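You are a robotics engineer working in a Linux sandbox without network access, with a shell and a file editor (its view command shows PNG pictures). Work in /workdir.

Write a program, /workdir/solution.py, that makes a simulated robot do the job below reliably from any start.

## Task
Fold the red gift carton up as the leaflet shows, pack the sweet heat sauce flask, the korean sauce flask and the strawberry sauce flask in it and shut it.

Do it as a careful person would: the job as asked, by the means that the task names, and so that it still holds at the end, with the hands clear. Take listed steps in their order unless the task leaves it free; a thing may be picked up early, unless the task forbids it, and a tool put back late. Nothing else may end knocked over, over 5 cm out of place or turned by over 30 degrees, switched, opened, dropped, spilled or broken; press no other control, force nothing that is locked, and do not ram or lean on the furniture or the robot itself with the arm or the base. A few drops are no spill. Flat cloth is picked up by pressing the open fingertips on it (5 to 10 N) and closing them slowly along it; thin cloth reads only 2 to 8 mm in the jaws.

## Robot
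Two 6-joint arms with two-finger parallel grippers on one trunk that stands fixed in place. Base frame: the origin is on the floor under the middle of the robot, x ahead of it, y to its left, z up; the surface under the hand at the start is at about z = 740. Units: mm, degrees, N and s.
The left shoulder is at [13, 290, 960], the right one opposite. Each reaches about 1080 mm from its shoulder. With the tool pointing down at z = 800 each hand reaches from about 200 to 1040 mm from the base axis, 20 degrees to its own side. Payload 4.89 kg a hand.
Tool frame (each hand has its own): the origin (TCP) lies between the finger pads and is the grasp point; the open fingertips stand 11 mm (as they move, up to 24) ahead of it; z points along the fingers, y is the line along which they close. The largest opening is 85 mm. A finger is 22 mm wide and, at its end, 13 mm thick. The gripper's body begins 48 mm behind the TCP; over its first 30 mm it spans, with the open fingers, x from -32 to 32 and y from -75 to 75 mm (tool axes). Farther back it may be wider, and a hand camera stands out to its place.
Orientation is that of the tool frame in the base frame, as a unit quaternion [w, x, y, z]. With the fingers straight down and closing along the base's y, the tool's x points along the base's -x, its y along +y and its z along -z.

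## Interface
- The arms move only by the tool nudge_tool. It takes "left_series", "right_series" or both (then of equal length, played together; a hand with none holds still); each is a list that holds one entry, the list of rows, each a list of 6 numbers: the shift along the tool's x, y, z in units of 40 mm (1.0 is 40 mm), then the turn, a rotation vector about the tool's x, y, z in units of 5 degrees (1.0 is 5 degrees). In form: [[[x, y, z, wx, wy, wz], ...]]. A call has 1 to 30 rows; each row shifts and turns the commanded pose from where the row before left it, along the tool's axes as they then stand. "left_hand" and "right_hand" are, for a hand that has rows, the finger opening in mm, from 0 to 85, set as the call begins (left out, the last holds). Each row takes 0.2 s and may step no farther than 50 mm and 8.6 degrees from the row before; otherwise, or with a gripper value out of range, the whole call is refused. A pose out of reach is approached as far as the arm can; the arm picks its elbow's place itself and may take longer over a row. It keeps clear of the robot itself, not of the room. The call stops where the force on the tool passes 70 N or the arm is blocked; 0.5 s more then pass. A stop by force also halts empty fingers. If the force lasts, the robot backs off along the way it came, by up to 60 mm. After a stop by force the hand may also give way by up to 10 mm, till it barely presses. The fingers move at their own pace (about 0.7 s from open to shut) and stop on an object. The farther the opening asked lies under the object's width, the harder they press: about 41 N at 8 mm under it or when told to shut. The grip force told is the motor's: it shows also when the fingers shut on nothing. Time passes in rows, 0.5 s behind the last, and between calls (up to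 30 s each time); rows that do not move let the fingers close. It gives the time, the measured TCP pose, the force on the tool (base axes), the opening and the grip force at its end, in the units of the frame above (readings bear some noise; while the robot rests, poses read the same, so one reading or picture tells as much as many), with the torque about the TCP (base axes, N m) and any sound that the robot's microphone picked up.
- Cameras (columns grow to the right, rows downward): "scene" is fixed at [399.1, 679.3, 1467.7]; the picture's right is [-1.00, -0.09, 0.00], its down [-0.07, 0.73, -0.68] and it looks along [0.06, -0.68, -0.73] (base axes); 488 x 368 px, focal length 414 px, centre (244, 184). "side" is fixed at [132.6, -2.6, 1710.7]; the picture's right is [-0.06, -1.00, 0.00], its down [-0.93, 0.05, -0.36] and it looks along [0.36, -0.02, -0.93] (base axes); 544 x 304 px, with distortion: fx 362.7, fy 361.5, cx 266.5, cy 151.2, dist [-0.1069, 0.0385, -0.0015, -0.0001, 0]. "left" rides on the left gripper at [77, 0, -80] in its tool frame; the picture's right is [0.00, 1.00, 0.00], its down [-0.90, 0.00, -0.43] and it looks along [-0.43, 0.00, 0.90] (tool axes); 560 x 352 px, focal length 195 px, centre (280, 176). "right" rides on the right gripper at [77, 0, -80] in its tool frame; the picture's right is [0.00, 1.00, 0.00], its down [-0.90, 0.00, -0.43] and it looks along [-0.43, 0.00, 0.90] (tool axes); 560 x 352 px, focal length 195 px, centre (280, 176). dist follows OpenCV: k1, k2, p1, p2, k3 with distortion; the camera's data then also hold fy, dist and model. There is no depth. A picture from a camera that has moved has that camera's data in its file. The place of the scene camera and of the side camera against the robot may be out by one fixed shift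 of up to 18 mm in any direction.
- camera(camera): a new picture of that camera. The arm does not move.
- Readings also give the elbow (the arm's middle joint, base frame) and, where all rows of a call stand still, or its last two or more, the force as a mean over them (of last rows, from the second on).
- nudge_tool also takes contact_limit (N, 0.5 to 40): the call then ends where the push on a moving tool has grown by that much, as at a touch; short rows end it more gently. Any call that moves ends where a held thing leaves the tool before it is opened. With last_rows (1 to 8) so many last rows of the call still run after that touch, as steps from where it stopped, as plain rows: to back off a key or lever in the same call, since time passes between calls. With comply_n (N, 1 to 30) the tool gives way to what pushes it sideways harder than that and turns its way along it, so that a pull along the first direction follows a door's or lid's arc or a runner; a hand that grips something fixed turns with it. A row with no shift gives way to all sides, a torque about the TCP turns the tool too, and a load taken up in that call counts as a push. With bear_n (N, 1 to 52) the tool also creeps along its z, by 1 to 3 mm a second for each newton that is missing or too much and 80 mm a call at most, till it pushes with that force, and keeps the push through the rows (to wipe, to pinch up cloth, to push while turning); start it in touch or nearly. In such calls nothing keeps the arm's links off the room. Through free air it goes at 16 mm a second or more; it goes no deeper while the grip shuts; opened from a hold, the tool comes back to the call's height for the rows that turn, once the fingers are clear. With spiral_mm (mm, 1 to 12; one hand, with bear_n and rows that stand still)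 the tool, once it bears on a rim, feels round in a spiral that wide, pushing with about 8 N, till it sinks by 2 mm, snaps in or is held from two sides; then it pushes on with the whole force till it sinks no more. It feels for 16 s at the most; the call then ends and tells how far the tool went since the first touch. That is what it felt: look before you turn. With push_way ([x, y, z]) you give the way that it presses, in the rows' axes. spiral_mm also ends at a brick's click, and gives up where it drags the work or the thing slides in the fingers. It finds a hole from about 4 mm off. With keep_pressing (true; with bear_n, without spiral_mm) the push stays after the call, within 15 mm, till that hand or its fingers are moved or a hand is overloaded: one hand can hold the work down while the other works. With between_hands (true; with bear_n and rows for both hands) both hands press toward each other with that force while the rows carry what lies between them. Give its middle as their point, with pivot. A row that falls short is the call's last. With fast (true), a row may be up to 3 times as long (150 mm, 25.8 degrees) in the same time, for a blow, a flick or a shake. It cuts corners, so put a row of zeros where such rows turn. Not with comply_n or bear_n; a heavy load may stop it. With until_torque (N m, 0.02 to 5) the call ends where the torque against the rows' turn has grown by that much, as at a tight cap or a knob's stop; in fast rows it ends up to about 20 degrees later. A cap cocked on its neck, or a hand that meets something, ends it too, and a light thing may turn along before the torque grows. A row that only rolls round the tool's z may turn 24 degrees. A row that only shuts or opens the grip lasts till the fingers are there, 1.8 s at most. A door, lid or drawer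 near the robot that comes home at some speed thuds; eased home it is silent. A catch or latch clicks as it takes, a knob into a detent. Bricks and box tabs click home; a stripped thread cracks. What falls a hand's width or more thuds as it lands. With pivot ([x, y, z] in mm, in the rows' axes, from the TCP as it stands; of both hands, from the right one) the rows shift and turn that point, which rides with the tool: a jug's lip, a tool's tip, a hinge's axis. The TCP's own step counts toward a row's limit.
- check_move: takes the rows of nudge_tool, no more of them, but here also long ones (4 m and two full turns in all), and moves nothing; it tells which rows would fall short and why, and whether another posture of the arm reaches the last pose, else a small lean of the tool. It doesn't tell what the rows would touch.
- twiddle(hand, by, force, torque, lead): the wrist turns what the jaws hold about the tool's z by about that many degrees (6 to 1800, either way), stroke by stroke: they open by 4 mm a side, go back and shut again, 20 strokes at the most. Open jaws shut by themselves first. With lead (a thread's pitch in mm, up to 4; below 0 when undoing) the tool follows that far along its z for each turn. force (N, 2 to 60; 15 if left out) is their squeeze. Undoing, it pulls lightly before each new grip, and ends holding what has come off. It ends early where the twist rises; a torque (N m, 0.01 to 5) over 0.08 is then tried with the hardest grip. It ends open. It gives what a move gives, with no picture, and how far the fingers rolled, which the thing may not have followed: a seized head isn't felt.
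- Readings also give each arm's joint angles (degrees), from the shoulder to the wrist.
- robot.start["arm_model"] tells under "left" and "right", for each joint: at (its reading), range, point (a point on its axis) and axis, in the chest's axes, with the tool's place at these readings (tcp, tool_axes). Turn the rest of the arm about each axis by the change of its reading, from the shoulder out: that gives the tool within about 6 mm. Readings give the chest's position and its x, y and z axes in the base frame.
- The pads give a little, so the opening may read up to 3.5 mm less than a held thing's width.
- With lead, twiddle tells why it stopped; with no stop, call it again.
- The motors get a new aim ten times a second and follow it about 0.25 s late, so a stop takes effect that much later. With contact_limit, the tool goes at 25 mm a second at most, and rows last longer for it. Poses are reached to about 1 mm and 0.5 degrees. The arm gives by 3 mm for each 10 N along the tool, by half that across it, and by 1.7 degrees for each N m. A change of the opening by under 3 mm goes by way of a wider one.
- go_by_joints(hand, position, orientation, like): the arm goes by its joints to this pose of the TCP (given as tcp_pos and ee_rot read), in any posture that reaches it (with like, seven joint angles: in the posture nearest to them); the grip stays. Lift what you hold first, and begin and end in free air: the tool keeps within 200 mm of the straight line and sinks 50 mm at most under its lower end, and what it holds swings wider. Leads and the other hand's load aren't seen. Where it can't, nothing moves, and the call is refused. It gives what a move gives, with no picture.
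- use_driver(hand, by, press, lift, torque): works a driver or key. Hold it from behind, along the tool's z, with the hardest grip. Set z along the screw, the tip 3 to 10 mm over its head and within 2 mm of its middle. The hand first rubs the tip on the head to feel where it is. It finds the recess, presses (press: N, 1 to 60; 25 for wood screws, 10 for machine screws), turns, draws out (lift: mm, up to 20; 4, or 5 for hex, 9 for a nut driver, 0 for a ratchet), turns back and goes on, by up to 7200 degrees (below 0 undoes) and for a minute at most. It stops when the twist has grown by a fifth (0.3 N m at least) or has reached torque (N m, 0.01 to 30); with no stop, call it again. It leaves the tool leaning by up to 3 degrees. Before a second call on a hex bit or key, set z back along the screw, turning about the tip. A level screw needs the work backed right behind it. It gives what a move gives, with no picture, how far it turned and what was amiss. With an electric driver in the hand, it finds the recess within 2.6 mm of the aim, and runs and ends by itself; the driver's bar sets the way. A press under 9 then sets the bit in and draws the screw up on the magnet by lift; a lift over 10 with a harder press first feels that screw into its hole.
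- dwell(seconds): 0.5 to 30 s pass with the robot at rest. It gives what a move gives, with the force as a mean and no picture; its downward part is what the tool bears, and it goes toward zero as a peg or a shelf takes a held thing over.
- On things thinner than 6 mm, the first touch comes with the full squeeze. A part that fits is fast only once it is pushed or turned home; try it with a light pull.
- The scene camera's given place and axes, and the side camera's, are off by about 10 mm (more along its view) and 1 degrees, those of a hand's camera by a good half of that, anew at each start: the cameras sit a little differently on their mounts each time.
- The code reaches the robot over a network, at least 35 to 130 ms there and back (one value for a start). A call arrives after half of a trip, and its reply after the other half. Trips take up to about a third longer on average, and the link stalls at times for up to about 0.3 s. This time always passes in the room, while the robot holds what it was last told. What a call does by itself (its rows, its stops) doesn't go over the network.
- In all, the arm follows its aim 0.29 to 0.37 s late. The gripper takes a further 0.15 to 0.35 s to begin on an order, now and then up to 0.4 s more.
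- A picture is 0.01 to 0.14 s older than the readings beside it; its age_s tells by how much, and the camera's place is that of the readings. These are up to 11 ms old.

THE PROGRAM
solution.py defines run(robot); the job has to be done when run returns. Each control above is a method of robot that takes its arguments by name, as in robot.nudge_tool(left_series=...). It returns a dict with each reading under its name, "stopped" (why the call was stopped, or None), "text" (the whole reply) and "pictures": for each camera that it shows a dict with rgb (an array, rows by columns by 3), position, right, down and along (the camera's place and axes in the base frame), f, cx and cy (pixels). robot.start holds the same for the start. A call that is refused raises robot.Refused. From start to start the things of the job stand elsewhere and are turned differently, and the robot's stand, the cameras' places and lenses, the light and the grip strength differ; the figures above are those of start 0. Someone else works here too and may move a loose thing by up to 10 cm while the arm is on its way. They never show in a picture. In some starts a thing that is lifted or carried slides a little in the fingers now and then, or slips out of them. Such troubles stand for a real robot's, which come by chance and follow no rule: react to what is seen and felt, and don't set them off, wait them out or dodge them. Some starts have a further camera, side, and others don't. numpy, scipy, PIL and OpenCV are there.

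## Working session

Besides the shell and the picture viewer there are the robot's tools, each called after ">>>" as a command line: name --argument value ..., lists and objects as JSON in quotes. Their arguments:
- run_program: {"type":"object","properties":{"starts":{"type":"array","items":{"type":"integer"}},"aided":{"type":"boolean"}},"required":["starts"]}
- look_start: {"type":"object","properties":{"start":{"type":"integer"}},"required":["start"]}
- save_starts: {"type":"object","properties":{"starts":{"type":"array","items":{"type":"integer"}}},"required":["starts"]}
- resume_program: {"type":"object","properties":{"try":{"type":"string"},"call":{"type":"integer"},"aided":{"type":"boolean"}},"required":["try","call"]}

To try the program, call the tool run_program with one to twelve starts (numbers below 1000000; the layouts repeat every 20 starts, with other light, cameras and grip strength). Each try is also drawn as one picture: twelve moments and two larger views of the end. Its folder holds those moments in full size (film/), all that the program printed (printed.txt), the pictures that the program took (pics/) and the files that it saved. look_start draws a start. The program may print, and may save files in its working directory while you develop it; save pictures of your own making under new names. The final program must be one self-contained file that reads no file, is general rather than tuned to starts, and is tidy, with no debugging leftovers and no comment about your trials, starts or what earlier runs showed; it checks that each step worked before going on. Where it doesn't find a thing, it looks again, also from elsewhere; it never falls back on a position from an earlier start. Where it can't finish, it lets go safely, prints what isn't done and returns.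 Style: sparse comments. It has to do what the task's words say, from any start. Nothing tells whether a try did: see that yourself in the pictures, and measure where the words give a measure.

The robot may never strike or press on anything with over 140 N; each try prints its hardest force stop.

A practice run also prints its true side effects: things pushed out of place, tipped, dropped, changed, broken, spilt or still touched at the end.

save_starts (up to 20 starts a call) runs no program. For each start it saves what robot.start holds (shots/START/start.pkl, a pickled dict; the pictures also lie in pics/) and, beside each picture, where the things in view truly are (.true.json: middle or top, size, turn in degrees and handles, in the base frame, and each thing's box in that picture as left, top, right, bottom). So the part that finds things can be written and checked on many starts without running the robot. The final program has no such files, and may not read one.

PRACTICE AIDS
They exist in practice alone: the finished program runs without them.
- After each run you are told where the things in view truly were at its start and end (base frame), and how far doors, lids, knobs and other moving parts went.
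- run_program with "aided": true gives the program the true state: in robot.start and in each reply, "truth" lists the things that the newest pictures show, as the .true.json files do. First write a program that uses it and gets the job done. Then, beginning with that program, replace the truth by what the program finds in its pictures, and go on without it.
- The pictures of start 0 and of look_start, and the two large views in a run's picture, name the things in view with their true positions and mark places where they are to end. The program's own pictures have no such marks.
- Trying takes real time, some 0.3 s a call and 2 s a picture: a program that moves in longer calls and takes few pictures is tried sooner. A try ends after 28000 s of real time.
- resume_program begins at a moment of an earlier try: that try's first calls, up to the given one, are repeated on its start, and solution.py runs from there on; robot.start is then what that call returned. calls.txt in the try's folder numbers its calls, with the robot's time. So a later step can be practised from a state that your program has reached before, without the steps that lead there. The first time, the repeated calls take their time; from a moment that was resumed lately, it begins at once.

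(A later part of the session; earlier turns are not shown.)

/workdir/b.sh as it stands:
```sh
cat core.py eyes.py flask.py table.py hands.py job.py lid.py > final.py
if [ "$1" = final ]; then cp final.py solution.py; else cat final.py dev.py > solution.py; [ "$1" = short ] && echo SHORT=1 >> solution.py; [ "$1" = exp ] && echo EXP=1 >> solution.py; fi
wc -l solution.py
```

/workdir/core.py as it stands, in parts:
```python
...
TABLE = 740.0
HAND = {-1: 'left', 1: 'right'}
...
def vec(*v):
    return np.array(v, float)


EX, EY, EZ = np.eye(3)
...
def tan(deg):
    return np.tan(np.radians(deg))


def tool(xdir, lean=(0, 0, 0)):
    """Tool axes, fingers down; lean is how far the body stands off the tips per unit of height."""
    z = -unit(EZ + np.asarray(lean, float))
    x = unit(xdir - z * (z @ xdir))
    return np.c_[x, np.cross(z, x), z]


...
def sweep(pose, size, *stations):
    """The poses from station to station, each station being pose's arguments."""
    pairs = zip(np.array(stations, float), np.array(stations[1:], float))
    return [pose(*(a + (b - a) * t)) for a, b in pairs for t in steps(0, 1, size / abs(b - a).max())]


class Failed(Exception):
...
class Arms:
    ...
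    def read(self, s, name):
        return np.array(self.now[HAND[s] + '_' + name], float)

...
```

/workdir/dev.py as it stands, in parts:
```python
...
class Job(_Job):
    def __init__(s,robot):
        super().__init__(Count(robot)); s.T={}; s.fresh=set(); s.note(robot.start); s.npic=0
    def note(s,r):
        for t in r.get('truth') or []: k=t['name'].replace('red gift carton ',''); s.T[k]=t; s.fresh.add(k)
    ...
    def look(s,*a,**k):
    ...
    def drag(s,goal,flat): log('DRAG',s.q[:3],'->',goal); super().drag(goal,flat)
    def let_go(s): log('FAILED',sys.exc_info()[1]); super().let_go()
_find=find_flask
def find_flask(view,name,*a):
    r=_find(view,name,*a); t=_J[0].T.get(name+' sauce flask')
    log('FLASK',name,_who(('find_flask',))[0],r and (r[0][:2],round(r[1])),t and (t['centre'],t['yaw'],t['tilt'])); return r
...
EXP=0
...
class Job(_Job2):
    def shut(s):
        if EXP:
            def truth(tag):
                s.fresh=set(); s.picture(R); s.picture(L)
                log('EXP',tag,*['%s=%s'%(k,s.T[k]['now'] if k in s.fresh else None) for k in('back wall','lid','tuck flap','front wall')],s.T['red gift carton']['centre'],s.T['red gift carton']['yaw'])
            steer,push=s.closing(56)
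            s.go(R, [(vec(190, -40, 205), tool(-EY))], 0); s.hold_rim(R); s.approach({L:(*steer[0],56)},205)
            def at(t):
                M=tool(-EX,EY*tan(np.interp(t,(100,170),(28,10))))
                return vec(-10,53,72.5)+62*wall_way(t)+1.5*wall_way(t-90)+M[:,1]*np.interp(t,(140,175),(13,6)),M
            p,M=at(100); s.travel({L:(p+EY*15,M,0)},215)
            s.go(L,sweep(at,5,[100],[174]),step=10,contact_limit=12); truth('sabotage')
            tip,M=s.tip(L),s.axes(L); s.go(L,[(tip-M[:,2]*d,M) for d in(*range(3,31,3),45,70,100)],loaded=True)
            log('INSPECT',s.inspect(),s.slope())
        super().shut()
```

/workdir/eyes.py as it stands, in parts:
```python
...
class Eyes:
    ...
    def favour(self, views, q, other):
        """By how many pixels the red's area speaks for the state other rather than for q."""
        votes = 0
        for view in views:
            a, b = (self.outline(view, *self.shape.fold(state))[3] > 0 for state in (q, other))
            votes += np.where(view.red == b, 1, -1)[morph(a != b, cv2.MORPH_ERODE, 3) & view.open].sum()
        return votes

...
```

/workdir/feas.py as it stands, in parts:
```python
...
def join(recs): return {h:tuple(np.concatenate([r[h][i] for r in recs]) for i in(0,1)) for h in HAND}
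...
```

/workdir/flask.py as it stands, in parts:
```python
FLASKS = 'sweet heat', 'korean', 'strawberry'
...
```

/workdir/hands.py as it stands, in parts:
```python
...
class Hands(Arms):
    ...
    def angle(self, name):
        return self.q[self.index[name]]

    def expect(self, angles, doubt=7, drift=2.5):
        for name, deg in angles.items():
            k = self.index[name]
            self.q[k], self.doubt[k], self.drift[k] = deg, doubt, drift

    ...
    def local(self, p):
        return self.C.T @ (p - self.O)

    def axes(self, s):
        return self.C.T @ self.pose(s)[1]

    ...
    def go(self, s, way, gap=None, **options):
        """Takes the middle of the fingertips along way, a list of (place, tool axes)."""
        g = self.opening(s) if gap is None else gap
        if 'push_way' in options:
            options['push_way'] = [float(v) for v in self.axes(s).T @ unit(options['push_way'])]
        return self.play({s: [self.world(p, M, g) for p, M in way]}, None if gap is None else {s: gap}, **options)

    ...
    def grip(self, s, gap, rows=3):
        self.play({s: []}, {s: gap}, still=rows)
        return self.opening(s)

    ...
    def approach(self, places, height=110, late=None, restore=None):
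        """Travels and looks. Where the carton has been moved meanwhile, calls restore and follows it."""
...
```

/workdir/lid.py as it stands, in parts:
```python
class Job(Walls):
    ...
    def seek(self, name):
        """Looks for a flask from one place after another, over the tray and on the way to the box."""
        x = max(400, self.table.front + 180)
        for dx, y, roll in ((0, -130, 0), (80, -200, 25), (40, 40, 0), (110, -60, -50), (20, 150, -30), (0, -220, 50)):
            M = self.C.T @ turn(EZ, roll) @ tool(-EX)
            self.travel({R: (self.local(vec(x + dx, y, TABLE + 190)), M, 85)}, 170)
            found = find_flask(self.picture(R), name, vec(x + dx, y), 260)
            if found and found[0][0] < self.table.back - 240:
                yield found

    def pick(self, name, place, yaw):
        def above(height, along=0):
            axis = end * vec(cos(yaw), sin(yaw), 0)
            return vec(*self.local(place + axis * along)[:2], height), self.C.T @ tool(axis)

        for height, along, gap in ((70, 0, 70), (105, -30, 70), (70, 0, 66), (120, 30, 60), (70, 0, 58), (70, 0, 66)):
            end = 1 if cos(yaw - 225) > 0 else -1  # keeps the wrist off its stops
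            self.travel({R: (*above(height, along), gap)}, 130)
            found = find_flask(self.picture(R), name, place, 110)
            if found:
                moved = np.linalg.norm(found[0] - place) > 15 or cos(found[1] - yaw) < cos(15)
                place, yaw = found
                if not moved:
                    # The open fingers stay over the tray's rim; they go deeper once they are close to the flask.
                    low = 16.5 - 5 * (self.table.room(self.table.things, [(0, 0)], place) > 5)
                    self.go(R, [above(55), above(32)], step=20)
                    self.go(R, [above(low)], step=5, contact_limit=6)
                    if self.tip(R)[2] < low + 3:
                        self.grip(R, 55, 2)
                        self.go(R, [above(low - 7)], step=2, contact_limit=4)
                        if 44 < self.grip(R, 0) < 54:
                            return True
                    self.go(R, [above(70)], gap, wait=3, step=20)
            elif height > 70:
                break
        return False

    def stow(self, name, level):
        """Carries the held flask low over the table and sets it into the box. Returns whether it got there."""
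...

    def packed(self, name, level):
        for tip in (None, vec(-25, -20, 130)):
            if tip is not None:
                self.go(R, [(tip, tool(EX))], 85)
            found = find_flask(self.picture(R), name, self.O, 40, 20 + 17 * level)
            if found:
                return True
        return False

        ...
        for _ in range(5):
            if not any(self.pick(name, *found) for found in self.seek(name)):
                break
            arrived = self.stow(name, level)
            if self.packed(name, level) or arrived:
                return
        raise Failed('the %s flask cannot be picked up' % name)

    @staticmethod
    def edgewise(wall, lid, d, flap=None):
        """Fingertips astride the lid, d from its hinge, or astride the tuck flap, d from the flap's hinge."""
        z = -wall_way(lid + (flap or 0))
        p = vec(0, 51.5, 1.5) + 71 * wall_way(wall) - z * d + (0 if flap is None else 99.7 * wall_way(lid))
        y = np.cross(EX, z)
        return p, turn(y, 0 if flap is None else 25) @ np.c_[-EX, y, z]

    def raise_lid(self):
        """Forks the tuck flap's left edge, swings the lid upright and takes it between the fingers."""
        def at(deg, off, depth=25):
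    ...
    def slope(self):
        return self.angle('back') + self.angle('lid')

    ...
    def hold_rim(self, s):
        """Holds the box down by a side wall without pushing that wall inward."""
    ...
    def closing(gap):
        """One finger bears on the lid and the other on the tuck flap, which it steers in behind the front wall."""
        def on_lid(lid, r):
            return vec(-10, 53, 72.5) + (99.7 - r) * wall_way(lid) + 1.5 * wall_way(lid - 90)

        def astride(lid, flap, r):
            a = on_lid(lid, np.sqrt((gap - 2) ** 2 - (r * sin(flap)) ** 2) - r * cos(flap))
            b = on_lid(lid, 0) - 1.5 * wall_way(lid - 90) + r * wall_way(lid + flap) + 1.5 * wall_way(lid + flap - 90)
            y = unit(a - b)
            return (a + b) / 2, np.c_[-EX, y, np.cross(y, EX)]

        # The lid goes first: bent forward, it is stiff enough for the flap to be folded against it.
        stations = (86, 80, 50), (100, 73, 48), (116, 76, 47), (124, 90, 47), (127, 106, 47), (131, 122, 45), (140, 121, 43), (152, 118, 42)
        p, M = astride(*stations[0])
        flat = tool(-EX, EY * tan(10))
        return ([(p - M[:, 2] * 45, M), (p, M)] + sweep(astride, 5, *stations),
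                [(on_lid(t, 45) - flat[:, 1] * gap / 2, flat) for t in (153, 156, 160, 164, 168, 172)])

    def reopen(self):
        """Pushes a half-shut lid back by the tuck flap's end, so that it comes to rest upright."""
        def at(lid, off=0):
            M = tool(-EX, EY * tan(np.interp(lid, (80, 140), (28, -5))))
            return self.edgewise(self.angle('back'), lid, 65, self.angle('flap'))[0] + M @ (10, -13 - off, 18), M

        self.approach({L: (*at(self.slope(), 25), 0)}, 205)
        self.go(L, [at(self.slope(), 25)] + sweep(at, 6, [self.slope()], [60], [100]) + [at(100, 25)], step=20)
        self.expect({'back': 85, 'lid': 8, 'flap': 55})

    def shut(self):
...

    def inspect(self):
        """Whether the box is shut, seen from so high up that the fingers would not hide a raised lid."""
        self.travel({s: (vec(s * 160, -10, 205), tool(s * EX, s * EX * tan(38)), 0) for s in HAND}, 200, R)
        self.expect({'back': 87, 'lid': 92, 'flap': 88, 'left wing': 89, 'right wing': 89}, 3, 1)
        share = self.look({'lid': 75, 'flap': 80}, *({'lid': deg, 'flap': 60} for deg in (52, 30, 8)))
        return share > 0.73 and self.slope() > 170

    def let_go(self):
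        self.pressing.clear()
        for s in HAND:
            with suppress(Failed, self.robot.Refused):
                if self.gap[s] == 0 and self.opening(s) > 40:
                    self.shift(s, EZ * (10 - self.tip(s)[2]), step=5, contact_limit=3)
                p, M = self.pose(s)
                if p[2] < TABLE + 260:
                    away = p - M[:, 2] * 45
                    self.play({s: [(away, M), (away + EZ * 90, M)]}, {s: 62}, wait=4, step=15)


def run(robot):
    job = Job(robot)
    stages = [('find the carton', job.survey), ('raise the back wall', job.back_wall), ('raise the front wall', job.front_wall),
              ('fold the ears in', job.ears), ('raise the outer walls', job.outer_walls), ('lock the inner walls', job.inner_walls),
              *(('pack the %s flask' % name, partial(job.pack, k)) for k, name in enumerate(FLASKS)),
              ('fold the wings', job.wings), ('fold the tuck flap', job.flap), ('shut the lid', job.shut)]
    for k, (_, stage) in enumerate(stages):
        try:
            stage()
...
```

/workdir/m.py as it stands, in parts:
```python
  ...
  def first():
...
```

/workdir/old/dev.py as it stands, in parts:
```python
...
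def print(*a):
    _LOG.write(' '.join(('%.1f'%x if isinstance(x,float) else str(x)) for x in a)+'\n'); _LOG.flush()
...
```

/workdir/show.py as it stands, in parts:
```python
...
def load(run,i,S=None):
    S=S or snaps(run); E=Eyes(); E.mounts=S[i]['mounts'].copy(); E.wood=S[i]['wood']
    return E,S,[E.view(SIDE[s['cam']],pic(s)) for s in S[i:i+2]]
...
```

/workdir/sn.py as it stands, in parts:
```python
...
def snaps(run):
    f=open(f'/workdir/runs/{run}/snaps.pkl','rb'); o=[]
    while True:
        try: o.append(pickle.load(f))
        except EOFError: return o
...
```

```bash
cd /workdir; cp -r old/v049 /tmp/v049_keep 2>/dev/null; mkdir -p old/v052; cp core.py eyes.py flask.py table.py hands.py job.py lid.py dev.py old/v052/; python3 - <<'EOF'
s=open('lid.py').read()
def rep(a,b):
    global s
    assert s.count(a)==1,a
    s=s.replace(a,b)
rep("""            if found and found[0][0] < self.table.back - 240:
""","""            if found and found[0][0] < self.table.back - 240 and (abs(self.local(found[0])[:2]) > (85, 55)).any():
""")
rep("""                    if self.tip(R)[2] < low + 3:
                        self.grip(R, 55, 2)
                        self.go(R, [above(low - 7)], step=2, contact_limit=4)
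                        if 44 < self.grip(R, 0) < 54:
                            return True
""","""                    if self.tip(R)[2] > low + 3:
                        self.go(R, [above(self.tip(R)[2] + 6)])
                    self.grip(R, 55, 2)
                    self.go(R, [above(low - 7)], step=2, contact_limit=4)
                    if 44 < self.grip(R, 0) < 54:
                        return True
""")
a=s.index("    def packed("); b=s.index("    @staticmethod\n    def edgewise")
s=s[:a]+'''    def on_top(self, level):
        """Whether this flask's label shows in the box, and not that of the one packed before it."""
        for tip in (vec(0, -3, 110), vec(-25, -20, 130)):
            self.travel({R: (tip, tool(EX), 85)}, 130)
            view = self.picture(R)
            seen = [k for k in range(level + 1) if find_flask(view, FLASKS[k], self.O, 40, 20 + 17 * k)]
            if seen == [level]:
                return True
        return False

    def pack(self, level):
        name = FLASKS[level]
        for _ in range(6):
            if not any(self.pick(name, *found) for found in self.seek(name)):
                break
            if self.stow(name, level):
                return
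        if not self.on_top(level):
            raise Failed('the %s flask cannot be picked up' % name)

'''+s[b:]
rep("""    @staticmethod
    def closing(gap):
""","""    def closing(self, gap):
""")
rep("""        stations = (86, 80, 50), (100, 73, 48), (116, 76, 47), (124, 90, 47), (127, 106, 47), (131, 122, 45), (140, 121, 43), (152, 118, 42)
        p, M = astride(*stations[0])
        flat = tool(-EX, EY * tan(10))
        return ([(p - M[:, 2] * 45, M), (p, M)] + sweep(astride, 5, *stations),
                [(on_lid(t, 45) - flat[:, 1] * gap / 2, flat) for t in (153, 156, 160, 164, 168, 172)])
""","""        first = np.clip(self.slope() - 4, 60, 86), 80, 50
        stations = (100, 73, 48), (116, 76, 47), (124, 90, 47), (127, 106, 47), (131, 122, 45), (140, 121, 43), (152, 118, 42)
        p, M = astride(*first)
        steer = [(p - M[:, 2] * 45, M), (p, M)] + sweep(astride, 5, first, *stations)
        flat = tool(-EX, EY * tan(10))
        push = [(on_lid(t, 45) - flat[:, 1] * gap / 2, flat) for t in (153, 156, 160, 164, 168, 172)]
        return steer + push if self.slope() < 150 else push

    def close(self, gap=56):
        self.approach({L: (*self.closing(gap)[0], gap)}, 240)
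        way = self.closing(gap)
        self.go(L, way, step=8, astep=4, contact_limit=16)
        if np.linalg.norm(self.tip(L) - way[-1][0]) < 6:
            self.go(L, [], still=8, bear_n=15, push_way=-EZ)
        tip, M = self.tip(L), self.axes(L)
        self.go(L, [(tip - M[:, 2] * d, M) for d in (*range(3, 31, 3), 45, 70)], loaded=True)
""")
rep("""        self.expect({'back': 85, 'lid': 8, 'flap': 55})
""","""        self.go(L, [(self.tip(L) - EX * 130, self.axes(L))])
""")
a=s.index("    def shut("); b=s.index("    def let_go(")
s=s[:a]+'''    def inspect(self):
        """Whether the box is shut, seen from so high up that the fingers do not hide a raised lid."""
        def votes(angles):
            q = self.q.copy()
            q[[self.index['lid'], self.index['flap']]] = angles
            return self.eyes.favour(views, self.q, q)

        self.travel({s: (vec(s * 160, -10, 205), tool(s * EX, s * EX * tan(38)), 0) for s in HAND}, 200, R)
        views = [self.picture(s) for s in HAND]
        self.expect({'back': 87, 'lid': 92, 'flap': 88}, 3, 1)
        lid, flap = max([(92, 88)] + [(lid, flap) for lid in range(-40, 85, 6) for flap in (58, 100)], key=votes)
        self.expect({'lid': lid, 'flap': flap})
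        return self.look() > 0.6 and self.slope() > 172

    def shut(self):
        self.go(R, [(vec(190, -40, 205), tool(-EY))], 0)
        for _ in range(6):
            self.hold_rim(R)
            if 108 < self.slope() < 150:
                self.reopen()
            else:
                self.close()
            if self.inspect():
                return
        raise Failed('the lid does not stay shut')

'''+s[b:]
open('lid.py','w').write(s)
EOF
./b.sh exp; cat > it.py <<'EOF'
from show import *
class Fake(Job):
    def __init__(s,E,V,S):
        s.eyes=E; s.index=E.shape.index; s.q,s.doubt,s.drift=S['q'].copy(),S['doubt'].copy(),S['drift'].copy(); s.V={v.s:v for v in V}
    def picture(s,h): return s.V[h]
    def travel(s,*a): pass
for run in sorted(sum((glob.glob('runs/'+a+'*') for a in sys.argv[1:]),[])):
    run=run[5:]; S=snaps(run); out=[]
    for i,s in enumerate(S):
        if s['cam']=='left' and s['tag'].startswith('inspect'):
            E,_,V=load(run,i,S); F=Fake(E,V,s); t=time.time(); r=F.inspect(); k=S[min(i+3,len(S)-1)]['known']
            out.append('%s %d/%d (%d/%d)'%(r,F.slope(),F.angle('flap'),k['back wall']+k['lid'],k['tuck flap']))
    print(run,'; '.join(out),'%.1fs'%(time.time()-t))
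EOF
python3 it.py 052
cat > pt.py <<'EOF'
from show import *
import collections
c=collections.Counter()
for run in sorted(glob.glob('runs/05[0-2]*')):
    run=run[5:]; S=snaps(run)
    for i,s in enumerate(S):
        if s['tag'].startswith('packed'):
            E,_,V=load(run,i,S); O=vec(*s['q'][:2],TABLE)
            T={t['name']:t for t in s['truth']}
            inb=[k for k,n in enumerate(FLASKS) if n+' sauce flask' in T and np.hypot(*(vec(*T[n+' sauce flask']['centre'])-O)[:2])<40]
            c[max(inb,default=-1),tuple(k for k in range(3) if find_flask(V[0],FLASKS[k],O,40,20+17*k))]+=1
print(sorted(c.items()))
EOF
time python3 pt.py
```

```text
1431 solution.py
052_start341 False 132/55 (132/55); False 76/118 (78/63); False 77/61 (78/68); False 77/64 (72/72) 0.1s
052_start344 False 132/54 (132/54); False 76/61 (78/70); False 160/100 (160/103); False 166/100 (166/100) 0.1s
052_start352 False 133/52 (132/51); False 77/117 (78/70); False 159/100 (159/102); False 168/100 (168/100) 0.1s
052_start359 False 130/57 (129/56); False 75/61 (77/70); False 75/61 (77/73); False 157/96 (150/103) 0.1s
[((0, (0,)), 23), ((1, (0, 1, 2)), 2), ((1, (1,)), 1), ((1, (1, 2)), 24), ((2, (2,)), 21)]
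real	0m33.104s
user	0m32.546s
sys	0m0.152s
```

```bash
cd /workdir; python3 - <<'EOF'
s=open('dev.py').read()
s=s.replace("        if EXP:\n","        if EXP and round(s.first['centre'][0]) in (325,505,464):\n")
s=s.replace("s.note(robot.start); s.npic=0","s.note(robot.start); s.npic=0; s.first=s.T.get('red gift carton')")
s=s.replace("steer,push=s.closing(56)\n","").replace("            s.go(R, [(vec(190, -40, 205), tool(-EY))], 0); s.hold_rim(R); s.approach({L:(*steer[0],56)},205)","s.go(R, [(vec(190, -40, 205), tool(-EY))], 0); s.hold_rim(R)")
s=s.replace("s.travel({L:(p+EY*15,M,0)},215)","s.travel({L:(p+EY*15,M,0)},240)")
open('dev.py','w').write(s)
EOF
sed -n '/^_Job2/,$p' dev.py; ./b.sh exp; python3 -c "import ast;ast.parse(open('solution.py').read())"; grep -n "inspect\|packed\|on_top\|HALF\|def look\|find_flask" mock.py
```

```text
_Job2=Job
class Job(_Job2):
    def shut(s):
        if EXP and round(s.first['centre'][0]) in (325,505,464):
            def truth(tag):
                s.fresh=set(); s.picture(R); s.picture(L)
                log('EXP',tag,*['%s=%s'%(k,s.T[k]['now'] if k in s.fresh else None) for k in('back wall','lid','tuck flap','front wall')],s.T['red gift carton']['centre'],s.T['red gift carton']['yaw'])
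            s.go(R, [(vec(190, -40, 205), tool(-EY))], 0); s.hold_rim(R)
            def at(t):
                M=tool(-EX,EY*tan(np.interp(t,(100,170),(28,10))))
                return vec(-10,53,72.5)+62*wall_way(t)+1.5*wall_way(t-90)+M[:,1]*np.interp(t,(140,175),(13,6)),M
            p,M=at(100); s.travel({L:(p+EY*15,M,0)},240)
            s.go(L,sweep(at,5,[100],[174]),step=10,contact_limit=12); truth('sabotage')
            tip,M=s.tip(L),s.axes(L); s.go(L,[(tip-M[:,2]*d,M) for d in(*range(3,31,3),45,70,100)],loaded=True)
            log('INSPECT',s.inspect(),s.slope())
        super().shut()
1430 solution.py
70:        if __import__('os').environ.get('HALF'): s.expect({'lid':52,'flap':60,'back':88})
80:def find_flask(view,name,middle,far,top=21):
```

```bash
cd /workdir; sed -n 52,100p mock.py
```

```text
                p,M=s.P[h]; s.f[h]=-M@np.array(o.get('push_way',[0,0,1.]))*o['bear_n']
        s.t+=n*.2+.7; s.calls+=1
        return s.reply('click' if 'latch' in names and s.g[list(S)[0]]<12 else '')
    def go_by_joints(s,**a): s.t+=1; return s.reply()
    def dwell(s,seconds): s.t+=seconds; return s.reply()
    def camera(s,camera):
        s.pics+=1; r=s.reply(); r['pictures']={camera:s.start['pictures'][camera]}; return r
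STUB="""
_B=Job
class Job(_B):
    def survey(s):
        m=s.robot; c=m.T['red gift carton']; V=[s.eyes.view(h,m.start['pictures'][HAND[h]]) for h in HAND]
        s.q[:3]=*c['centre'][:2],c['yaw']; s.table=Table(s.eyes.learn_wood(V,s.q),s.eyes.shape,s.q)
        for x, z, roll in ((560, 1020, 0), (470, 1050, -25), (400, 1000, 20), (640, 1080, 25), (450, 1100, 0)):
            s.play({h: [(vec(x, 110 - h * 215, z), turn(EZ, h * roll) @ tool(-EX))] for h in HAND})
        s.eyes.fit=lambda v,q,*a,**k:Fit(q,q*0,.99,300)
    def picture(s,h): s.robot.pics+=1
    def shut(s):
        if __import__('os').environ.get('HALF'): s.expect({'lid':52,'flap':60,'back':88})
        super().shut()
    def press(s,h,f): s.pressing[h]=f
    def keep_hold(s,m): pass
    def on_card(s,h): return True
    def felt(s,h): return super().felt(h)+EZ*20*(__import__('sys')._getframe(1).f_code.co_name=='back_wall')
    def drag(s,g,f): print('   drag',s.q[:3].round(),g.round()); super().drag(g,f)
    def bring(s,f):
        if POSES: s.q[:3]=POSES[not f]
        else: super().bring(f)
def find_flask(view,name,middle,far,top=21):
    t=MOCK.T[name+' sauce flask']; return (vec(*t['centre'][:2],761),t['yaw']) if far>50 else (vec(*middle[:2],top),0)
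"""
if __name__=='__main__':
    os.chdir('/tmp'); src=open('/workdir/final.py').read()+STUB
    for n in sys.argv[1:]:
        n,_,poses=n.partition(':')
        print('start',n); m=Mock(int(n)); g=dict(MOCK=m,POSES=poses and eval(poses)); exec(compile(src,'solution.py','exec'),g); g['run'](m); m.flush(); print('  end',round(m.t),'s',m.calls,'calls',m.pics,'pictures')
```

```bash
cd /workdir; python3 - <<'EOF'
s=open('mock.py').read()
s=s.replace("""    def press(s,h,f): s.pressing""","""    def inspect(s):
        s.eyes.favour=lambda *a:0; half=108<s.slope()<150; r=super().inspect()
        if half: s.expect({'lid':float(__import__('os').environ['HALF']),'flap':60}); return False
        return r
    def press(s,h,f): s.pressing""")
open('mock.py','w').write(s)
EOF
HALF=-25 python3 mock.py 18 | tail -8 | cut -c1-160; python3 mock.py 3 | tail -4 | cut -c1-160
```

```text
    328 inner_walls.latch.bear arms 10 knuck-knuck@79,12,40
    331 inner_walls.bear       tip 1 r@79,15,28  arms 11 knuck-knuck@79,15,28
    334 inner_walls.roll.approach arms 22 knuck-knuck@-35,0,53
    347 inner_walls.tuck       arms 30 knuck-knuck@-62,0,57
    355 inner_walls.unpress    tip 2 l@-79,15,28
    572 shut.shut.close        arms 30 box-box@-10,-25,106
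The carton is folded, packed and shut.
  end 575 s 259 calls 112 pictures
    350 inner_walls.unpress    tip 2 l@-79,15,28
    549 shut.shut.close        arms 30 box-box@-10,-25,106
The carton is folded, packed and shut.
  end 552 s 247 calls 100 pictures
```

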